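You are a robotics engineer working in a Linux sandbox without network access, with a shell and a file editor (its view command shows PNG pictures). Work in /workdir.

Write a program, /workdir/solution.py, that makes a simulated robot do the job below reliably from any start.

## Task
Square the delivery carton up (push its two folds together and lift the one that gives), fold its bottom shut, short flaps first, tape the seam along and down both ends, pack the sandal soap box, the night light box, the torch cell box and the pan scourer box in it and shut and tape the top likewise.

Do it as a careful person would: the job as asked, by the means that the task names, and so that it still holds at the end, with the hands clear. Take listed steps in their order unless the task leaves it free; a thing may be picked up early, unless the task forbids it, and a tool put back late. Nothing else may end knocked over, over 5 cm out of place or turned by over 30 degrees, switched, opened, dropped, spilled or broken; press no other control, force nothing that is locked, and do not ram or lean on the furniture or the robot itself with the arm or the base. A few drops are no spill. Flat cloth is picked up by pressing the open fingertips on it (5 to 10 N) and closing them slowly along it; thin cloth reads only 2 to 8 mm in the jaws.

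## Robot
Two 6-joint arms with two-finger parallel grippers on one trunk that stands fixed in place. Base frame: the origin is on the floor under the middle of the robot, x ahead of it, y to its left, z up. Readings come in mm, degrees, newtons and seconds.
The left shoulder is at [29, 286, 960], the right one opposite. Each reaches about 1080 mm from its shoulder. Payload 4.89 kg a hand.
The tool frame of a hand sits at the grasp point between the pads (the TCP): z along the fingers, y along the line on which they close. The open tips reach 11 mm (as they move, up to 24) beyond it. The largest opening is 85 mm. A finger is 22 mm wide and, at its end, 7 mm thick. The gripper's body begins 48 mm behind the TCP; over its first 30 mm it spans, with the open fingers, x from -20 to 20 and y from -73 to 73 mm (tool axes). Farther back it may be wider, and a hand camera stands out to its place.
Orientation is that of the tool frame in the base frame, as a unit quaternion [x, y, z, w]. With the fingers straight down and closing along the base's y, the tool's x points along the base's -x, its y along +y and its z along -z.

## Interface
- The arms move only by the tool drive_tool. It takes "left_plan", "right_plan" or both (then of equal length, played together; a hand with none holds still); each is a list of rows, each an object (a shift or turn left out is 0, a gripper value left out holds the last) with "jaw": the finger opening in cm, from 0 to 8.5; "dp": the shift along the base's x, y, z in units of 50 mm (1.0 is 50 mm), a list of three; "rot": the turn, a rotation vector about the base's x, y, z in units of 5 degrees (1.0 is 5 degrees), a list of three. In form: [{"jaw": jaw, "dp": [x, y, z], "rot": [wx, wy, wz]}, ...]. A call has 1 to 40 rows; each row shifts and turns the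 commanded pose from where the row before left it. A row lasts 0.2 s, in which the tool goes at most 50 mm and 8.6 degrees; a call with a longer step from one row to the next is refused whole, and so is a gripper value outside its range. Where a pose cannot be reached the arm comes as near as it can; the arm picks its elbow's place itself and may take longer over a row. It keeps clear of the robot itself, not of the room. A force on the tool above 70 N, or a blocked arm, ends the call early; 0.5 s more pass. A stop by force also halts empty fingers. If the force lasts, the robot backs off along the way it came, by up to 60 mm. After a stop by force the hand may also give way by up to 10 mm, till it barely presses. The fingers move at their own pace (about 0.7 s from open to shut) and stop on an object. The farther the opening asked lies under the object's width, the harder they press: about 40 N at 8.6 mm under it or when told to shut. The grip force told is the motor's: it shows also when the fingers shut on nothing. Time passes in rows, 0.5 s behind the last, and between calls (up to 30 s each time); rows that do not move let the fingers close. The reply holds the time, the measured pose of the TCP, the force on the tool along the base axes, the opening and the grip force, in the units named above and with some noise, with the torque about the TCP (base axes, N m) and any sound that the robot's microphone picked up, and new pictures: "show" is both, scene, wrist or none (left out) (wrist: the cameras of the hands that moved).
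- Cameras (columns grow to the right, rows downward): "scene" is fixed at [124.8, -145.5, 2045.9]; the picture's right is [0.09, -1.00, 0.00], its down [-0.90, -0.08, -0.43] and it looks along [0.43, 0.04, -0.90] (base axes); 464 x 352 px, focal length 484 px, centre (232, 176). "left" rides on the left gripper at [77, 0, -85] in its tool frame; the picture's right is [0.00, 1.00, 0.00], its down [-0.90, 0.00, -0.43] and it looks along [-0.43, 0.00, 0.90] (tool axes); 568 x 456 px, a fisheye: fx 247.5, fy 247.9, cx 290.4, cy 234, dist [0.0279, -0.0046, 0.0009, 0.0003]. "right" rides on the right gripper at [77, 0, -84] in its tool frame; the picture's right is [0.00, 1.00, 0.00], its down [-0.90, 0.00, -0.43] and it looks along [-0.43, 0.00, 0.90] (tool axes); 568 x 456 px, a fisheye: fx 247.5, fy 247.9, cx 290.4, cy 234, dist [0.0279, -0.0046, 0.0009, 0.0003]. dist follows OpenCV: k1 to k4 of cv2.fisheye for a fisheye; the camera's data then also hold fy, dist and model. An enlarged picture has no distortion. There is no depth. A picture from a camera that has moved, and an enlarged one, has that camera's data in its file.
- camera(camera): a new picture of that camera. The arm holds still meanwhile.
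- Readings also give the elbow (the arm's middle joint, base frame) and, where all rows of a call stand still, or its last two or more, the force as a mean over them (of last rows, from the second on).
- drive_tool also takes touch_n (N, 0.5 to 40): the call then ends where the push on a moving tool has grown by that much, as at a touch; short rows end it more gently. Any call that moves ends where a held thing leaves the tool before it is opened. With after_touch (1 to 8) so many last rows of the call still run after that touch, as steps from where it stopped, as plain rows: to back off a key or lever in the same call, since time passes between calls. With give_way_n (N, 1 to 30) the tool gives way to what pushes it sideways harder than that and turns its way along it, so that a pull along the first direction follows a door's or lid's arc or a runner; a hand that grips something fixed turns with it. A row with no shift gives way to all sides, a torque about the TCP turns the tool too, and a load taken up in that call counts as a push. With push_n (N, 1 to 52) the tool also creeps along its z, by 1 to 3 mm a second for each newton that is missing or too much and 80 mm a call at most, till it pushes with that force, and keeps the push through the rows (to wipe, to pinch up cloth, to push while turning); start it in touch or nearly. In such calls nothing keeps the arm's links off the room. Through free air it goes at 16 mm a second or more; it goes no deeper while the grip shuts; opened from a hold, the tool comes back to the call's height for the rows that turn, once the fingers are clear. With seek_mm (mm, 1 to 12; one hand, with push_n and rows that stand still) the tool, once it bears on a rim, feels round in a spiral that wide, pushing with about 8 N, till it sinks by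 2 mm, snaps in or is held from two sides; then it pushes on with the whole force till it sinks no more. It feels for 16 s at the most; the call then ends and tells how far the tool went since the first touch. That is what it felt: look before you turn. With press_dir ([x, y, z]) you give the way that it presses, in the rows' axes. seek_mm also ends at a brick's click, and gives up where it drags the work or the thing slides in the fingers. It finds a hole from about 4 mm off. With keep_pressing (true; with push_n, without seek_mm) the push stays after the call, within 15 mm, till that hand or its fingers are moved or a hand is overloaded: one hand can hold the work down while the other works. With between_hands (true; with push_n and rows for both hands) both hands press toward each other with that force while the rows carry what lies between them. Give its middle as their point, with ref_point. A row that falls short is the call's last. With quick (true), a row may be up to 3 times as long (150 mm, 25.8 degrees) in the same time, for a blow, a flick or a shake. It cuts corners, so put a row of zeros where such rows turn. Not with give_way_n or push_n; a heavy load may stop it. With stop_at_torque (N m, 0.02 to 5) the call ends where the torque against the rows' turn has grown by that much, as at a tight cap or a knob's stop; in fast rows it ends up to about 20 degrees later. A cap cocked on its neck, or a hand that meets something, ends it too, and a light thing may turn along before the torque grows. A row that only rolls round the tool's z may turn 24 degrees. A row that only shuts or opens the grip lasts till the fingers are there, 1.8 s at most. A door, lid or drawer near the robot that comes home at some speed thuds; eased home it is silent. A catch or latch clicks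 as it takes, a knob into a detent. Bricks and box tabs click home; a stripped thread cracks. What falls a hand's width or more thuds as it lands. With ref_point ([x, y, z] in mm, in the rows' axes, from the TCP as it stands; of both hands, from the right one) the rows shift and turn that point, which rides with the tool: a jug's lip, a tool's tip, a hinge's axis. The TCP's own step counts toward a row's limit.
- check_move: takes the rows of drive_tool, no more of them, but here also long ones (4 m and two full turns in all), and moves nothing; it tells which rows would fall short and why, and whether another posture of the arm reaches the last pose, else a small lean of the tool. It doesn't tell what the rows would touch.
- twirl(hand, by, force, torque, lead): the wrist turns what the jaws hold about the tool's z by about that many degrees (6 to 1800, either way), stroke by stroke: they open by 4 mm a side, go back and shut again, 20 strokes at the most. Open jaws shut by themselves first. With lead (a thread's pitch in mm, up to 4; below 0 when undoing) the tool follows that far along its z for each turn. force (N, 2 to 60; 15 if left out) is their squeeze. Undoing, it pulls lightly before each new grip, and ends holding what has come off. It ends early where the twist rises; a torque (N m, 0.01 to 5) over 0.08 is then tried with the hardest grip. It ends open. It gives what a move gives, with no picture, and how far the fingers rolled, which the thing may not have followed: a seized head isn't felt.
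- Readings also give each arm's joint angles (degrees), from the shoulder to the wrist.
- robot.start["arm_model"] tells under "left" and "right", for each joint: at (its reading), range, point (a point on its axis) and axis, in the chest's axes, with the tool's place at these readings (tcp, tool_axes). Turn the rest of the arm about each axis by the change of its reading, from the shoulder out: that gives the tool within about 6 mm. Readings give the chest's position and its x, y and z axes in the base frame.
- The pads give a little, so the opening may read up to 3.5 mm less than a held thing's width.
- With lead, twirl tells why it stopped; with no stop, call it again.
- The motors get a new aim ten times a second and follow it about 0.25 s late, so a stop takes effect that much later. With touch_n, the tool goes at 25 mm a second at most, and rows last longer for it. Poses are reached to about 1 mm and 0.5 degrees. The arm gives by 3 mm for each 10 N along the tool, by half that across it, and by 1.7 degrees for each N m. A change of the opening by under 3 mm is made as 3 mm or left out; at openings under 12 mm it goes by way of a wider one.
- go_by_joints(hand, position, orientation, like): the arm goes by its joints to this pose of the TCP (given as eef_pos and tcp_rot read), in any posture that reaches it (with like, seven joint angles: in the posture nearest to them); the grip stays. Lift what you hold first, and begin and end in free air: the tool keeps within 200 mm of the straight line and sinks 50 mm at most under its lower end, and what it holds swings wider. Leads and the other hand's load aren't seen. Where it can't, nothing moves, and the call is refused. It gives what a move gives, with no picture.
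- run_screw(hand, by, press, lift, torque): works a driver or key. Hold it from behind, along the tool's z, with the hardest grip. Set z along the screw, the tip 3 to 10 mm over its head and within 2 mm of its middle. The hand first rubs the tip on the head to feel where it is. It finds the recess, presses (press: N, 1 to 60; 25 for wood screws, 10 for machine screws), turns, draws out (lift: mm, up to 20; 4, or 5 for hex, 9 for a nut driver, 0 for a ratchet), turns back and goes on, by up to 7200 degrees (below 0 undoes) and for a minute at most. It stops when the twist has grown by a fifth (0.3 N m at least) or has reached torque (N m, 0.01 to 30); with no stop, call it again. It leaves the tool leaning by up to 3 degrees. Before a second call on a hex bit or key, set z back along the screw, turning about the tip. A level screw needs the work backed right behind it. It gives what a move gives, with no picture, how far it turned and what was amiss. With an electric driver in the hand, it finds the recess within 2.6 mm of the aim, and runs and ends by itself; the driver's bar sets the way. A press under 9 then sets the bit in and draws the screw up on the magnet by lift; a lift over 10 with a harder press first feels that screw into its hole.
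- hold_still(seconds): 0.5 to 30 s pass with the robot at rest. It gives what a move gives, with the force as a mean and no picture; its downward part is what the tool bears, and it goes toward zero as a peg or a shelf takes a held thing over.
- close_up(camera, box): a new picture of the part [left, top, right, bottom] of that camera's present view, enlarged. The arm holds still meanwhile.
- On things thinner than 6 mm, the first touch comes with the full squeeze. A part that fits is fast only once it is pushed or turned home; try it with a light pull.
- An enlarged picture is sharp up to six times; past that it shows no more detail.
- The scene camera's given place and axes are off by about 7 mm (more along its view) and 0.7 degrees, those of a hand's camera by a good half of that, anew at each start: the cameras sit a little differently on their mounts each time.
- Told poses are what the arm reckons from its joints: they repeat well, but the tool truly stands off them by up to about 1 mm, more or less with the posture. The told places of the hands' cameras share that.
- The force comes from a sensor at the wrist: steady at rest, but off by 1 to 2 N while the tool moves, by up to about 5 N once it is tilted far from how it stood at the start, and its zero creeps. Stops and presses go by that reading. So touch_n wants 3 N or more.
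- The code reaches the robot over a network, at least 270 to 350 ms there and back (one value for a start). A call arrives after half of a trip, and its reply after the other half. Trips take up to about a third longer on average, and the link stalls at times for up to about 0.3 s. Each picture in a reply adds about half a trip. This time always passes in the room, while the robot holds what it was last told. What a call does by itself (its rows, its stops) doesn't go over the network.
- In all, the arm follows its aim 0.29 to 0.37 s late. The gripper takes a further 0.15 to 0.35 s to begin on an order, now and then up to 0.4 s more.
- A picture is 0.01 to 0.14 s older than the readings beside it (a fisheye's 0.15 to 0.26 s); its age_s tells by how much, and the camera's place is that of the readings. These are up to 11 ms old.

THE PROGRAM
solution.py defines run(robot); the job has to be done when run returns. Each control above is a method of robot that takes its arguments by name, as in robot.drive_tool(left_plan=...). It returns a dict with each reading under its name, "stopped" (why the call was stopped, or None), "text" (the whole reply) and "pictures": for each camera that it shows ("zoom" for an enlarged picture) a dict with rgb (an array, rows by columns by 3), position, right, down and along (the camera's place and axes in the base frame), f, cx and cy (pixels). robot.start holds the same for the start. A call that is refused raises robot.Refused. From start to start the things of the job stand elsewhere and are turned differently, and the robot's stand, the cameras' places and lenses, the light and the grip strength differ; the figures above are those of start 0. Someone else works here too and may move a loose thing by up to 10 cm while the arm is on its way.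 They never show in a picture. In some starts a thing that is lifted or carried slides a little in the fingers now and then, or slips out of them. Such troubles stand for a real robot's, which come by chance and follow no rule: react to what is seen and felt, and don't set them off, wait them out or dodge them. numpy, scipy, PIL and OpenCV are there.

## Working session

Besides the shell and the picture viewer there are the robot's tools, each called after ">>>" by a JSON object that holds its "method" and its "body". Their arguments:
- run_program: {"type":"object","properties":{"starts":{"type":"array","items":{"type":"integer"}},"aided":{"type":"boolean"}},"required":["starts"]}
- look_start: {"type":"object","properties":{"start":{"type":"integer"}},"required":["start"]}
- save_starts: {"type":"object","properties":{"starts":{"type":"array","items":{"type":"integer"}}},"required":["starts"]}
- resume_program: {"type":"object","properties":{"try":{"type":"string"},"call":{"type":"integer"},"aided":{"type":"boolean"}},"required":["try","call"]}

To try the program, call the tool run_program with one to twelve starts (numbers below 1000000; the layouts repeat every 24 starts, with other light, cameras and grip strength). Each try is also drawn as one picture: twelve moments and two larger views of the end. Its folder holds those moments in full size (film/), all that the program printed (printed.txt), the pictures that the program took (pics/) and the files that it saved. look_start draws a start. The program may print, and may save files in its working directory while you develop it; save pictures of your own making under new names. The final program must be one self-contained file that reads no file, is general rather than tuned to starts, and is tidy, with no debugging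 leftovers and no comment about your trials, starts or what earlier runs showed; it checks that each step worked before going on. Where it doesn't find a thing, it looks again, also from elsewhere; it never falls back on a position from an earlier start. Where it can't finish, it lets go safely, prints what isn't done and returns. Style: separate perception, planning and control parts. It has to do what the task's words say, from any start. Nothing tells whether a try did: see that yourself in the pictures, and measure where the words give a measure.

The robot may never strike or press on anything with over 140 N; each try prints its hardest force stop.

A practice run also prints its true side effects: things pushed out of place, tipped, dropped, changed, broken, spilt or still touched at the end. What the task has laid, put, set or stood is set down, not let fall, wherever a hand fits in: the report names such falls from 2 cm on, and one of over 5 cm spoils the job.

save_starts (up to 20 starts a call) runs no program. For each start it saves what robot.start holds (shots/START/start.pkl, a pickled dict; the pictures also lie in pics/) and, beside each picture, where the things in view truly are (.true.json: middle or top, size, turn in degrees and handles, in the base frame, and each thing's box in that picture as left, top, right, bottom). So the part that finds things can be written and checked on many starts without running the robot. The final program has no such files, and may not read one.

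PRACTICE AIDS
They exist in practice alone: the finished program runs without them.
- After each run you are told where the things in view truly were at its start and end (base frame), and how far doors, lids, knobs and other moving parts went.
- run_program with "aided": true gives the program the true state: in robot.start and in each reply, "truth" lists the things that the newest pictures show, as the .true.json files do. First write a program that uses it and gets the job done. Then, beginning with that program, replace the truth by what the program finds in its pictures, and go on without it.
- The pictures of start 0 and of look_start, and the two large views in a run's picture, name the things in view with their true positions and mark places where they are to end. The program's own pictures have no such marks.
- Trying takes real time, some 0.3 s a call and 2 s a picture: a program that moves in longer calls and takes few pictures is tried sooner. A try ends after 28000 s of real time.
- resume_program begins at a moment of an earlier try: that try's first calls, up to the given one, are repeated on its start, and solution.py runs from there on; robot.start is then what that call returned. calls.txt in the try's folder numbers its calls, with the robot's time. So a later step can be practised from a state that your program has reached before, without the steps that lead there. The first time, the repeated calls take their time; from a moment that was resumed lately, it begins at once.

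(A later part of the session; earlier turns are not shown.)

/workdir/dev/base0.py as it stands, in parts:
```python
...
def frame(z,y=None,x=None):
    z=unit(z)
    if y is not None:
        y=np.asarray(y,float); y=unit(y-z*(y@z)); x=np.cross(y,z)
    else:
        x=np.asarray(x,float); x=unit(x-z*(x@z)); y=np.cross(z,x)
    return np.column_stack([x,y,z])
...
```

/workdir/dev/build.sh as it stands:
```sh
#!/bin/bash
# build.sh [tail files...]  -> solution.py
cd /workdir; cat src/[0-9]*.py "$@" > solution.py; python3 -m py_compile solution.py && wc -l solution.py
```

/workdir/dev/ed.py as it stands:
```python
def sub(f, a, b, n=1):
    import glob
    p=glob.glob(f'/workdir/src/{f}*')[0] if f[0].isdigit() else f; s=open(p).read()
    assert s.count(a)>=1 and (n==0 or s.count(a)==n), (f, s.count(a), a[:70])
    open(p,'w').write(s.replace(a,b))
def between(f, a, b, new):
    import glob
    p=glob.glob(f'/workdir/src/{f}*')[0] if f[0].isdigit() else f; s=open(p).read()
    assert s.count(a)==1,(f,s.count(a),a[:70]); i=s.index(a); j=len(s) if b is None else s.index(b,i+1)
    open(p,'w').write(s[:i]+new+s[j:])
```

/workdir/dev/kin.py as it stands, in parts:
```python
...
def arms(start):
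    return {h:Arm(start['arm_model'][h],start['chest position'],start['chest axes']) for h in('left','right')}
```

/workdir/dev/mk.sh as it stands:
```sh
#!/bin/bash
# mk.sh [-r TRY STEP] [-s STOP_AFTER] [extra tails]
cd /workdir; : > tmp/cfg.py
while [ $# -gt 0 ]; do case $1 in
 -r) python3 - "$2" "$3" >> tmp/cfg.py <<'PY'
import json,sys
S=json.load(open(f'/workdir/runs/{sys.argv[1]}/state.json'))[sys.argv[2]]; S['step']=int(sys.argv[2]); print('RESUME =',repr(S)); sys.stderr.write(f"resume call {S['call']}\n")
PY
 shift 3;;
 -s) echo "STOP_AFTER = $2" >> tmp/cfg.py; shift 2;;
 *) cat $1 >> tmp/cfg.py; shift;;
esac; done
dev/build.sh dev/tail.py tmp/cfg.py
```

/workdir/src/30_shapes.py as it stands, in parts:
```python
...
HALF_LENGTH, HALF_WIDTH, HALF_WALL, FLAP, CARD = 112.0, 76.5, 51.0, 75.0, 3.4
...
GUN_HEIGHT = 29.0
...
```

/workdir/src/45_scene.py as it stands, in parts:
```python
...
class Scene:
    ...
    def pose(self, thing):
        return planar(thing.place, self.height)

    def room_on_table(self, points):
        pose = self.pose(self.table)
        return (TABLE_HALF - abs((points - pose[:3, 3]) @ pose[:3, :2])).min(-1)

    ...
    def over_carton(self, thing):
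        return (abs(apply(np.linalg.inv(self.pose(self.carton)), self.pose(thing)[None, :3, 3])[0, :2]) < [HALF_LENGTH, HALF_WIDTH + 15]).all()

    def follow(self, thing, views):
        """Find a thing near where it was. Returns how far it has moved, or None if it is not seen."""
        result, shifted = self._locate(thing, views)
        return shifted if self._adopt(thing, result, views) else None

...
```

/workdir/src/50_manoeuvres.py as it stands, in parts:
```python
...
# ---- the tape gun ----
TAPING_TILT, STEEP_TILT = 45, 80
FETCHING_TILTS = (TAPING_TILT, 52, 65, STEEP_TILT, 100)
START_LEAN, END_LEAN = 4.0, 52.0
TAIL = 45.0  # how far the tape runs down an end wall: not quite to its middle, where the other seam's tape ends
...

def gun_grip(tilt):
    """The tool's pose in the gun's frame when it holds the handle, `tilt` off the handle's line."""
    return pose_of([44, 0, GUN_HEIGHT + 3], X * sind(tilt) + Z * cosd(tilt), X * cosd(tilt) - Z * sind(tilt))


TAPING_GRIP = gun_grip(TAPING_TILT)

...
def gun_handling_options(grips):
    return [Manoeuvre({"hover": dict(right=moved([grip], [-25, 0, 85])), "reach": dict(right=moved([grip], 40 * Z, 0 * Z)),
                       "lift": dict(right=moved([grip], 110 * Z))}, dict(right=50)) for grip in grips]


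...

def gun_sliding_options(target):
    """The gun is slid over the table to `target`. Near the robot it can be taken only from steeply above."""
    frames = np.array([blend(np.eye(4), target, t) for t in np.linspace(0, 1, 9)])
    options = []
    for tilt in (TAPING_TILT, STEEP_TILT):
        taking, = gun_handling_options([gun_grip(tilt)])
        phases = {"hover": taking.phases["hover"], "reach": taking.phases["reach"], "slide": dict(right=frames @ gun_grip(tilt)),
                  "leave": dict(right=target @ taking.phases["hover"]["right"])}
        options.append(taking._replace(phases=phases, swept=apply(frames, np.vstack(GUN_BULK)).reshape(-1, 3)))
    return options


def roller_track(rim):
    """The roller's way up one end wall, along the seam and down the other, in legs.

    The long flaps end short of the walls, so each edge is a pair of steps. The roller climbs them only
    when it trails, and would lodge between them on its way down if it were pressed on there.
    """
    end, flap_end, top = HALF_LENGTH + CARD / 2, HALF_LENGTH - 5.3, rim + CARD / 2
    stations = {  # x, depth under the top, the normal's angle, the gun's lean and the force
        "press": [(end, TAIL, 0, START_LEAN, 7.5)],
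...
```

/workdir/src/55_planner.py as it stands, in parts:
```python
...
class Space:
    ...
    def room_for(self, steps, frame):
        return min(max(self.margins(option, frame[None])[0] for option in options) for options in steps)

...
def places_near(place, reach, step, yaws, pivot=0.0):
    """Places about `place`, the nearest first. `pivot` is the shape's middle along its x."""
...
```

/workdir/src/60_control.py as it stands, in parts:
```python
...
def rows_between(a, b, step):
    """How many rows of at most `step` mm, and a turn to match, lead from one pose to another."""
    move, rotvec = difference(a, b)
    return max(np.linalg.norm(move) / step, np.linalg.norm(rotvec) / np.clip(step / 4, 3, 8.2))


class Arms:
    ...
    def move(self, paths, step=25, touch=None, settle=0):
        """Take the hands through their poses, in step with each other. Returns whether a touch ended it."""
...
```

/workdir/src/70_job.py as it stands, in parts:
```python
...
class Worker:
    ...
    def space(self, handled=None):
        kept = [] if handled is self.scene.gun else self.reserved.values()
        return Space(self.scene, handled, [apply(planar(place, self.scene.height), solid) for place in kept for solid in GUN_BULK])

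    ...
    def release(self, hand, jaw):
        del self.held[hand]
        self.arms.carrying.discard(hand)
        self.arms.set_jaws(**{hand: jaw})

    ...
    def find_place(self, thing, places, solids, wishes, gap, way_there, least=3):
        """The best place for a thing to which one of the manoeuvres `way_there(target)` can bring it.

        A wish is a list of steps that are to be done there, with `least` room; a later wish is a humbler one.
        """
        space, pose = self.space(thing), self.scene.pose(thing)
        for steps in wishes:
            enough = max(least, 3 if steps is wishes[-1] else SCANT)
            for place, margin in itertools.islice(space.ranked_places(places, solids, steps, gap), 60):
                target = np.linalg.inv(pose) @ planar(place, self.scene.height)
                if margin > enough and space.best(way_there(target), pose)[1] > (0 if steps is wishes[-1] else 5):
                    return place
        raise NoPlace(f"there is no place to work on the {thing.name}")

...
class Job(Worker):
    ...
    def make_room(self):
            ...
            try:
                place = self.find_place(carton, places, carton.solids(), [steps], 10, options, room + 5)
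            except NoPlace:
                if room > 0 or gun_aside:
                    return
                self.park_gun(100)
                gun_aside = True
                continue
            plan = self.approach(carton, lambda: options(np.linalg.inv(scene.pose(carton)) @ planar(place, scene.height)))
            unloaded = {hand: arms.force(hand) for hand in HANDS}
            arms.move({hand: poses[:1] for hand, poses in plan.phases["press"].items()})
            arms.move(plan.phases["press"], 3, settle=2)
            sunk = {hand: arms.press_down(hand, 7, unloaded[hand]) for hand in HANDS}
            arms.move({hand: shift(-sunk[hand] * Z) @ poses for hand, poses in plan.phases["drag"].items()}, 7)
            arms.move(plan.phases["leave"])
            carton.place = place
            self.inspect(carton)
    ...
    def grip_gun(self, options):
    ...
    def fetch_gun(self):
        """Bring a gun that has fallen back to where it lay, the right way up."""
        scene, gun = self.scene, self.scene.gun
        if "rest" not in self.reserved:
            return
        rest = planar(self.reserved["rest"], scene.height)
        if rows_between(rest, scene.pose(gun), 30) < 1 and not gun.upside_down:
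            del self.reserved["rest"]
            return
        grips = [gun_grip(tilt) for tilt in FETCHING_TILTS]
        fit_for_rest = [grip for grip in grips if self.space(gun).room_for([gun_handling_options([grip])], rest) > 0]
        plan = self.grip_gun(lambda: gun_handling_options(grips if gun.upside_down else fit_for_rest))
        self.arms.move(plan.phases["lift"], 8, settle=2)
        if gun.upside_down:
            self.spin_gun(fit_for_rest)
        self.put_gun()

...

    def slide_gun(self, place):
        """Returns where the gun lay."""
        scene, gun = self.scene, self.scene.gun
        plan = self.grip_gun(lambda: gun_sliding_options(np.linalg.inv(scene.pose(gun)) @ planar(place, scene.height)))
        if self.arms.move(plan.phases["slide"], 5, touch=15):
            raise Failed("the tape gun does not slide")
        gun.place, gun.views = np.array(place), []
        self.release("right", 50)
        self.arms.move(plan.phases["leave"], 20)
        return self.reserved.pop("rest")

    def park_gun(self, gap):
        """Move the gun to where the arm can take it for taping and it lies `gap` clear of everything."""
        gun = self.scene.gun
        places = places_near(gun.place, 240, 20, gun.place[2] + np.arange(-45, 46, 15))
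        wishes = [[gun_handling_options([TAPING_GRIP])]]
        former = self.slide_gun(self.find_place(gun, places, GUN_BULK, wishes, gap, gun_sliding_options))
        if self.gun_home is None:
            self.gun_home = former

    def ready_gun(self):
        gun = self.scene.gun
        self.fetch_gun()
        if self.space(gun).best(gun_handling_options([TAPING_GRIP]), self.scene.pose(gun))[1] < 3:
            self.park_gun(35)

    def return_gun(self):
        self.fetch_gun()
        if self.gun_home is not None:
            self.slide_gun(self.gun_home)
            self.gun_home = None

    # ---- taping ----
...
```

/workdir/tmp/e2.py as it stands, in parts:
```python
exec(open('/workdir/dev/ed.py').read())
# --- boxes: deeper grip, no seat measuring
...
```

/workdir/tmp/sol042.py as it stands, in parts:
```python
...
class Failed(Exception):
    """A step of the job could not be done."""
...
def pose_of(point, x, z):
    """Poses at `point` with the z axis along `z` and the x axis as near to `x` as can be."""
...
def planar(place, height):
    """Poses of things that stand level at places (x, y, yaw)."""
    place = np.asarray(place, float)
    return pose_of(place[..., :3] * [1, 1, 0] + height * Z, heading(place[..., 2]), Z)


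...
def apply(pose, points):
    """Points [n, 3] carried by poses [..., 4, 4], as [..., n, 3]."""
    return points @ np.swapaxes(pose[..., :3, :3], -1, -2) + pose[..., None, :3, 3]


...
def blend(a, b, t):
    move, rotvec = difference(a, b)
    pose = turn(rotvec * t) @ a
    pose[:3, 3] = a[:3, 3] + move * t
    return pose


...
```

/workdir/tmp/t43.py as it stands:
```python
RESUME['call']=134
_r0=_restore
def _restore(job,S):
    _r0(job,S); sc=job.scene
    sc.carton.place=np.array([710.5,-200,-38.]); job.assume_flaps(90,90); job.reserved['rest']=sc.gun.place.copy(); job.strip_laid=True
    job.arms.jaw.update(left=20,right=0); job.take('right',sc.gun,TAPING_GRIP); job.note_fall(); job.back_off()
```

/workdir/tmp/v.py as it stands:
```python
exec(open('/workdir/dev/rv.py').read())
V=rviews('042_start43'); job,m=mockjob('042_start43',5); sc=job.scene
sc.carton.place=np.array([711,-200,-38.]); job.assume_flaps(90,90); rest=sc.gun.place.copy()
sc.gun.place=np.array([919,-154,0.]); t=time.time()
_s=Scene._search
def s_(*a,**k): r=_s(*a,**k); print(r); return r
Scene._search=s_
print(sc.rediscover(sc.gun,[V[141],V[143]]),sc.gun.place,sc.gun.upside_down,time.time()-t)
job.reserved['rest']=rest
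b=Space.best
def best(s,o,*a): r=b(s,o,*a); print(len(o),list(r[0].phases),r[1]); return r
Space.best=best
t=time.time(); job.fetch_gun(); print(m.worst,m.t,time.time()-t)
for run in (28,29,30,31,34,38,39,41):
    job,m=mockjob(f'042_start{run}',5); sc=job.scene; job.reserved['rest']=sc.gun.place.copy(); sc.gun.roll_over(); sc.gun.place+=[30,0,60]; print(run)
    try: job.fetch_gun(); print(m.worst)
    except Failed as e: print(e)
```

```bash
cd /workdir && python3 - <<'EOF'
exec(open('/workdir/dev/ed.py').read())
sub('50','def gun_grip(tilt):','def gun_grip(tilt, along=44):')
sub('50','pose_of([44, 0, GUN_HEIGHT + 3]','pose_of([along, 0, GUN_HEIGHT + 3]')
between('50','TAPING_TILT, STEEP_TILT = 45, 80','START_LEAN, END','')
sub('50','TAPING_GRIP = gun_grip(TAPING_TILT)','TAPING_GRIP = gun_grip(45)\nFETCHING_GRIPS = [gun_grip(tilt) for tilt in (45, 52, 65, 80, 100)]')
between('50','    """The gun is slid over the table to `target`.','def roller_track','''    """The gun is slid over the table to `target`. Where room is short it is taken steeply, or by its handle's end."""
    frames = np.array([blend(np.eye(4), target, t) for t in np.linspace(0, 1, 9)])
    swept, options = apply(frames, np.vstack(bulk)).reshape(-1, 3), []
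    for (along, cost), tilt in itertools.product(((44, 0), (-30, 25)), (45, 80)):
        grip = gun_grip(tilt, along)
        taking, = gun_handling_options([grip])
        phases = {"hover": taking.phases["hover"], "reach": taking.phases["reach"], "slide": dict(right=frames @ grip),
                  "leave": dict(right=target @ taking.phases["hover"]["right"])}
        options.append(taking._replace(phases=phases, swept=swept, cost=cost))
    return options


''')
sub('50','def gun_sliding_options(target):','def gun_sliding_options(bulk, target):')
between('70','    def slide_gun(self, place):','    def ready_gun','''    def slide_gun(self, place):
        gun = self.scene.gun
        plan = self.grip_gun(lambda: gun_sliding_options(gun.bulk, self.scene.way_to(gun, place)))
        if self.arms.move(plan.phases["slide"], 5, touch=15):
            raise Failed("the tape gun does not slide")
        gun.place, gun.views = np.array(place), []
        self.release("right", 50)
        self.arms.move(plan.phases["leave"], 20)

    def free_gun(self, grips, gap):
        """Slide the gun to where the arm can take it with one of these grips and it lies `gap` clear of everything."""
        gun = self.scene.gun
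        places = places_near(gun.place, 240, 20, gun.place[2] + np.arange(-45, 46, 15))
        sliding = functools.partial(gun_sliding_options, gun.bulk)
        self.slide_gun(self.find_place(gun, places, gun.bulk, [[gun_handling_options(grips)]], gap, sliding))

    def park_gun(self, gap):
        self.free_gun([TAPING_GRIP], gap)
        former = self.reserved.pop("rest")
        if self.gun_home is None:
            self.gun_home = former

    def room_at_gun(self, grips, place):
        return self.space(self.scene.gun).room_for([gun_handling_options(grips)], planar(place, self.scene.height))

''')
sub('70','''        gun = self.scene.gun
        self.fetch_gun()
        if self.space(gun).best(gun_handling_options([TAPING_GRIP]), self.scene.pose(gun))[1] < 3:''','''        self.fetch_gun()
        if self.room_at_gun([TAPING_GRIP], self.scene.gun.place) < 3:''')
sub('70','''            self.slide_gun(self.gun_home)
''','''            self.slide_gun(self.gun_home)
            self.reserved.clear()
''')
between('70','        rest = planar(self.reserved["rest"], scene.height)','        self.arms.move(plan.phases["lift"], 8','''        rest = self.reserved["rest"]
        if rows_between(np.eye(4), scene.way_to(gun, rest), 30) < 1 and not gun.upside_down:
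            del self.reserved["rest"]
            return
        fit_for_rest = [grip for grip in FETCHING_GRIPS if self.room_at_gun([grip], rest) > 0] or [TAPING_GRIP]
        grips = FETCHING_GRIPS if gun.upside_down else fit_for_rest
        if self.room_at_gun(grips, gun.place) < 3:
            self.free_gun(grips, 15)
        plan = self.grip_gun(lambda: gun_handling_options(grips))
''')
sub('70','np.linalg.inv(scene.pose(carton)) @ planar(place, scene.height)','scene.way_to(carton, place)',2)
sub('70','''                target = np.linalg.inv(pose) @ planar(place, self.scene.height)
''','''                target = self.scene.way_to(thing, place)
''')
sub('45','''    def room_on_table(self''','''    def way_to(self, thing, place):
        """A place as a pose in a thing's frame."""
        return np.linalg.inv(self.pose(thing)) @ planar(place, self.height)

    def room_on_table(self''')
between('45','        return (abs(apply(np.linalg.inv(self.pose(self.carton))','    def follow','''        return (abs(self.way_to(self.carton, thing.place)[:2, 3]) < [HALF_LENGTH, HALF_WIDTH + 15]).all()

''')
EOF
sed -i 's/710.5,-200,-38./736.,-168,-39./' tmp/t43.py; sed -i 's/711,-200,-38./734,-170,-38./; s/^for run in (28.*/for run in ():/' tmp/v.py;  OMP_NUM_THREADS=1 python3 tmp/v.py | tail -8; dev/mk.sh -r 042_start43 5 -s 6 tmp/t43.py; grep -v "travel\|cam" runs/043_start43/log.txt | cut -c1-170 | head
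```

```text
4 ['hover', 'reach', 'slide', 'leave'] -48.0
4 ['hover', 'reach', 'slide', 'leave'] -48.0
4 ['hover', 'reach', 'slide', 'leave'] -48.0
4 ['hover', 'reach', 'slide', 'leave'] -48.0
4 ['hover', 'reach', 'slide', 'leave'] -48.0
4 ['hover', 'reach', 'slide', 'leave'] -48.0
4 ['hover', 'reach', 'slide', 'leave'] -48.0
4 ['hover', 'reach', 'slide', 'leave'] -48.0
2419 solution.py
  135 t451 back_off:1783 r4 R[ 919.  -154.7 1085.1] F[ 1.4  0.6 -0.5] w0/35 
  136 t455 back_off:1783 r5 R[ 918.3 -154.5 1125. ] F[ 1.5  0.8 -0.3] w0/35 
  137 t459 back_off:1783 r6 R[ 918.2 -154.7 1184.7] F[ 1.3  0.4 -0.4] w0/34 
    rediscover tape gun True [ 944.2 -219.9  132.2] True  TRUE [ 944. -219.  761.  133.]
== 5 tape the bottom (call 141, t 471)
    locate carton [ 735.2 -170.9  -38.2   90.    90.    90.    89.5] share 0.90 moved 38.4 spread [0.5 0.4 0.2 4.  4.  8.  7.6] TRUE [ 687. -230.  866.  -38.]
== 6 put the tape gun aside (call 144, t 479)
PRINT Could not put the tape gun aside: there is no room to work on the tape gun
  145 t482 back_off:1783 r4 L[ 576.7    1.8 1105.3] F[-0.4  1.  -0.9] w85/0 R[ 773.7 -375.2 1127.8] F[ 1.   0.2 -0.1] w85/0 
  146 t485 back_off:1783 r5 L[ 576.6    2.  1145.5] F[-0.8  0.9 -0.9] w85/0 R[ 773.7 -375.2 1167.5] F[1.  0.1 0.2] w85/0 Traceback (most recent call last):
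  File "/workdir/tmp/v.py", line 13, in <module>
    t=time.time(); job.fetch_gun(); print(m.worst,m.t,time.time()-t)
                   ~~~~~~~~~~~~~^^
  File "<string>", line 2067, in fetch_gun
  File "<string>", line 2113, in free_gun
  File "<string>", line 1772, in find_place
x.NoPlace: there is no place to work on the tape gun
resume call 68
```

>>> {"method": "resume_program", "body": {"try": "042_start43", "call": 134, "aided": true}}

```text
start 43: the program ran to its end; ended at 499 s after 13 calls; force stops 0; side effects: none; picture: runs/044_start43/film.png
truly, at the start (base frame, mm): delivery carton middle [785.0, -168.0, 742.0], turned -64.0 degrees; sandal soap box middle [590.0, -35.0, 760.0], turned 15.0 degrees; delivery carton inside top [745.0, -188.0, 818.0], turned -64.0 degrees; night light box middle [566.0, 39.0, 762.0], turned 10.0 degrees; torch cell box middle [558.0, 117.0, 758.0], turned 14.0 degrees; pan scourer box middle [534.0, 192.0, 763.0], turned 9.0 degrees; picking tray middle [562.0, 78.0, 747.0], turned 12.0 degrees; delivery carton back bottom flap middle [771.0, -342.0, 751.0], turned to 0.0 degrees (shut 90.0, open 0.0); delivery carton front bottom flap middle [705.0, -207.0, 742.0], turned to 0.0 degrees (shut 90.0, open 0.0); delivery carton left bottom flap middle [693.0, -174.0, 748.0], turned to 0.0 degrees (shut 90.0, open 0.0); delivery carton back wall middle [851.0, -303.0, 751.0], turned to 178.0 degrees (shut 90.0, open 0.0); delivery carton left wall middle [770.0, -137.0, 748.0], turned to 2.0 degrees (shut 90.0, open 0.0); delivery carton back top flap middle [931.0, -264.0, 751.0], turned to 0.0 degrees (shut 90.0, open 0.0); delivery carton front top flap middle [865.0, -129.0, 742.0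], turned to 0.0 degrees (shut 90.0, open 0.0); delivery carton left top flap middle [846.0, -99.0, 748.0], turned to 0.0 degrees (shut 90.0, open 0.0)
truly, at the end (base frame, mm): delivery carton middle [689.0, -226.0, 866.0], turned -39.0 degrees; sandal soap box middle [590.0, -35.0, 760.0], turned 15.0 degrees; delivery carton inside top [737.0, -166.0, 911.0], turned -39.0 degrees; night light box middle [566.0, 39.0, 762.0], turned 10.0 degrees; torch cell box middle [558.0, 117.0, 758.0], turned 14.0 degrees; pan scourer box middle [534.0, 192.0, 763.0], turned 9.0 degrees
truly, parts that move: delivery carton back bottom flap turns from 90 (shut) to 0 (open) degrees: 0 at the start, 0 to 90.5 on the way, 90.5 at the end; delivery carton front bottom flap turns from 90 (shut) to 0 (open) degrees: 0 at the start, 0 to 90.3 on the way, 90.3 at the end; delivery carton left bottom flap turns from 90 (shut) to 0 (open) degrees: 0 at the start, 0 to 92.6 on the way, 92.6 at the end; delivery carton back wall turns from 90 (shut) to 0 (open) degrees: 178 at the start, 90.7 to 178 on the way, 90.7 at the end; delivery carton left wall turns from 90 (shut) to 0 (open) degrees: 2 at the start, 2 to 89.2 on the way, 89.2 at the end; delivery carton back top flap turns from 90 (shut) to 0 (open) degrees: 0 at the start, 0 to 0.9 on the way, 0.9 at the end; delivery carton front top flap turns from 90 (shut) to 0 (open) degrees: 0 at the start, 0 to 0.2 on the way, 0.2 at the end; delivery carton left top flap turns from 90 (shut) to 0 (open) degrees: 0 at the start, 0 to 0 on the way, -0 at the end
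Could not put the tape gun aside: there is no place to work on the tape gun
Could not put the tape gun aside: there is no place to work on the tape gun
Could not put the tape gun aside: there is no place to work on the tape gun
Could not put the tape gun aside: there is no place to work on the tape gun
Not done: put the tape gun aside; lay the carton on its side; set the carton on its bottom; open the top; pack the torch cell box; pack the night light box; pack the sand
```

```bash
cd /workdir && ls && wc -l src/*
```

```text
__pycache__
dev
pics
runs
shots
solution.py
src
start0
tmp
    18 src/00_head.py
    87 src/10_geometry.py
   101 src/20_robot.py
    98 src/30_shapes.py
   302 src/40_vision.py
   231 src/45_scene.py
   409 src/50_manoeuvres.py
   199 src/55_planner.py
   161 src/60_control.py
   699 src/70_job.py
  2305 total
```

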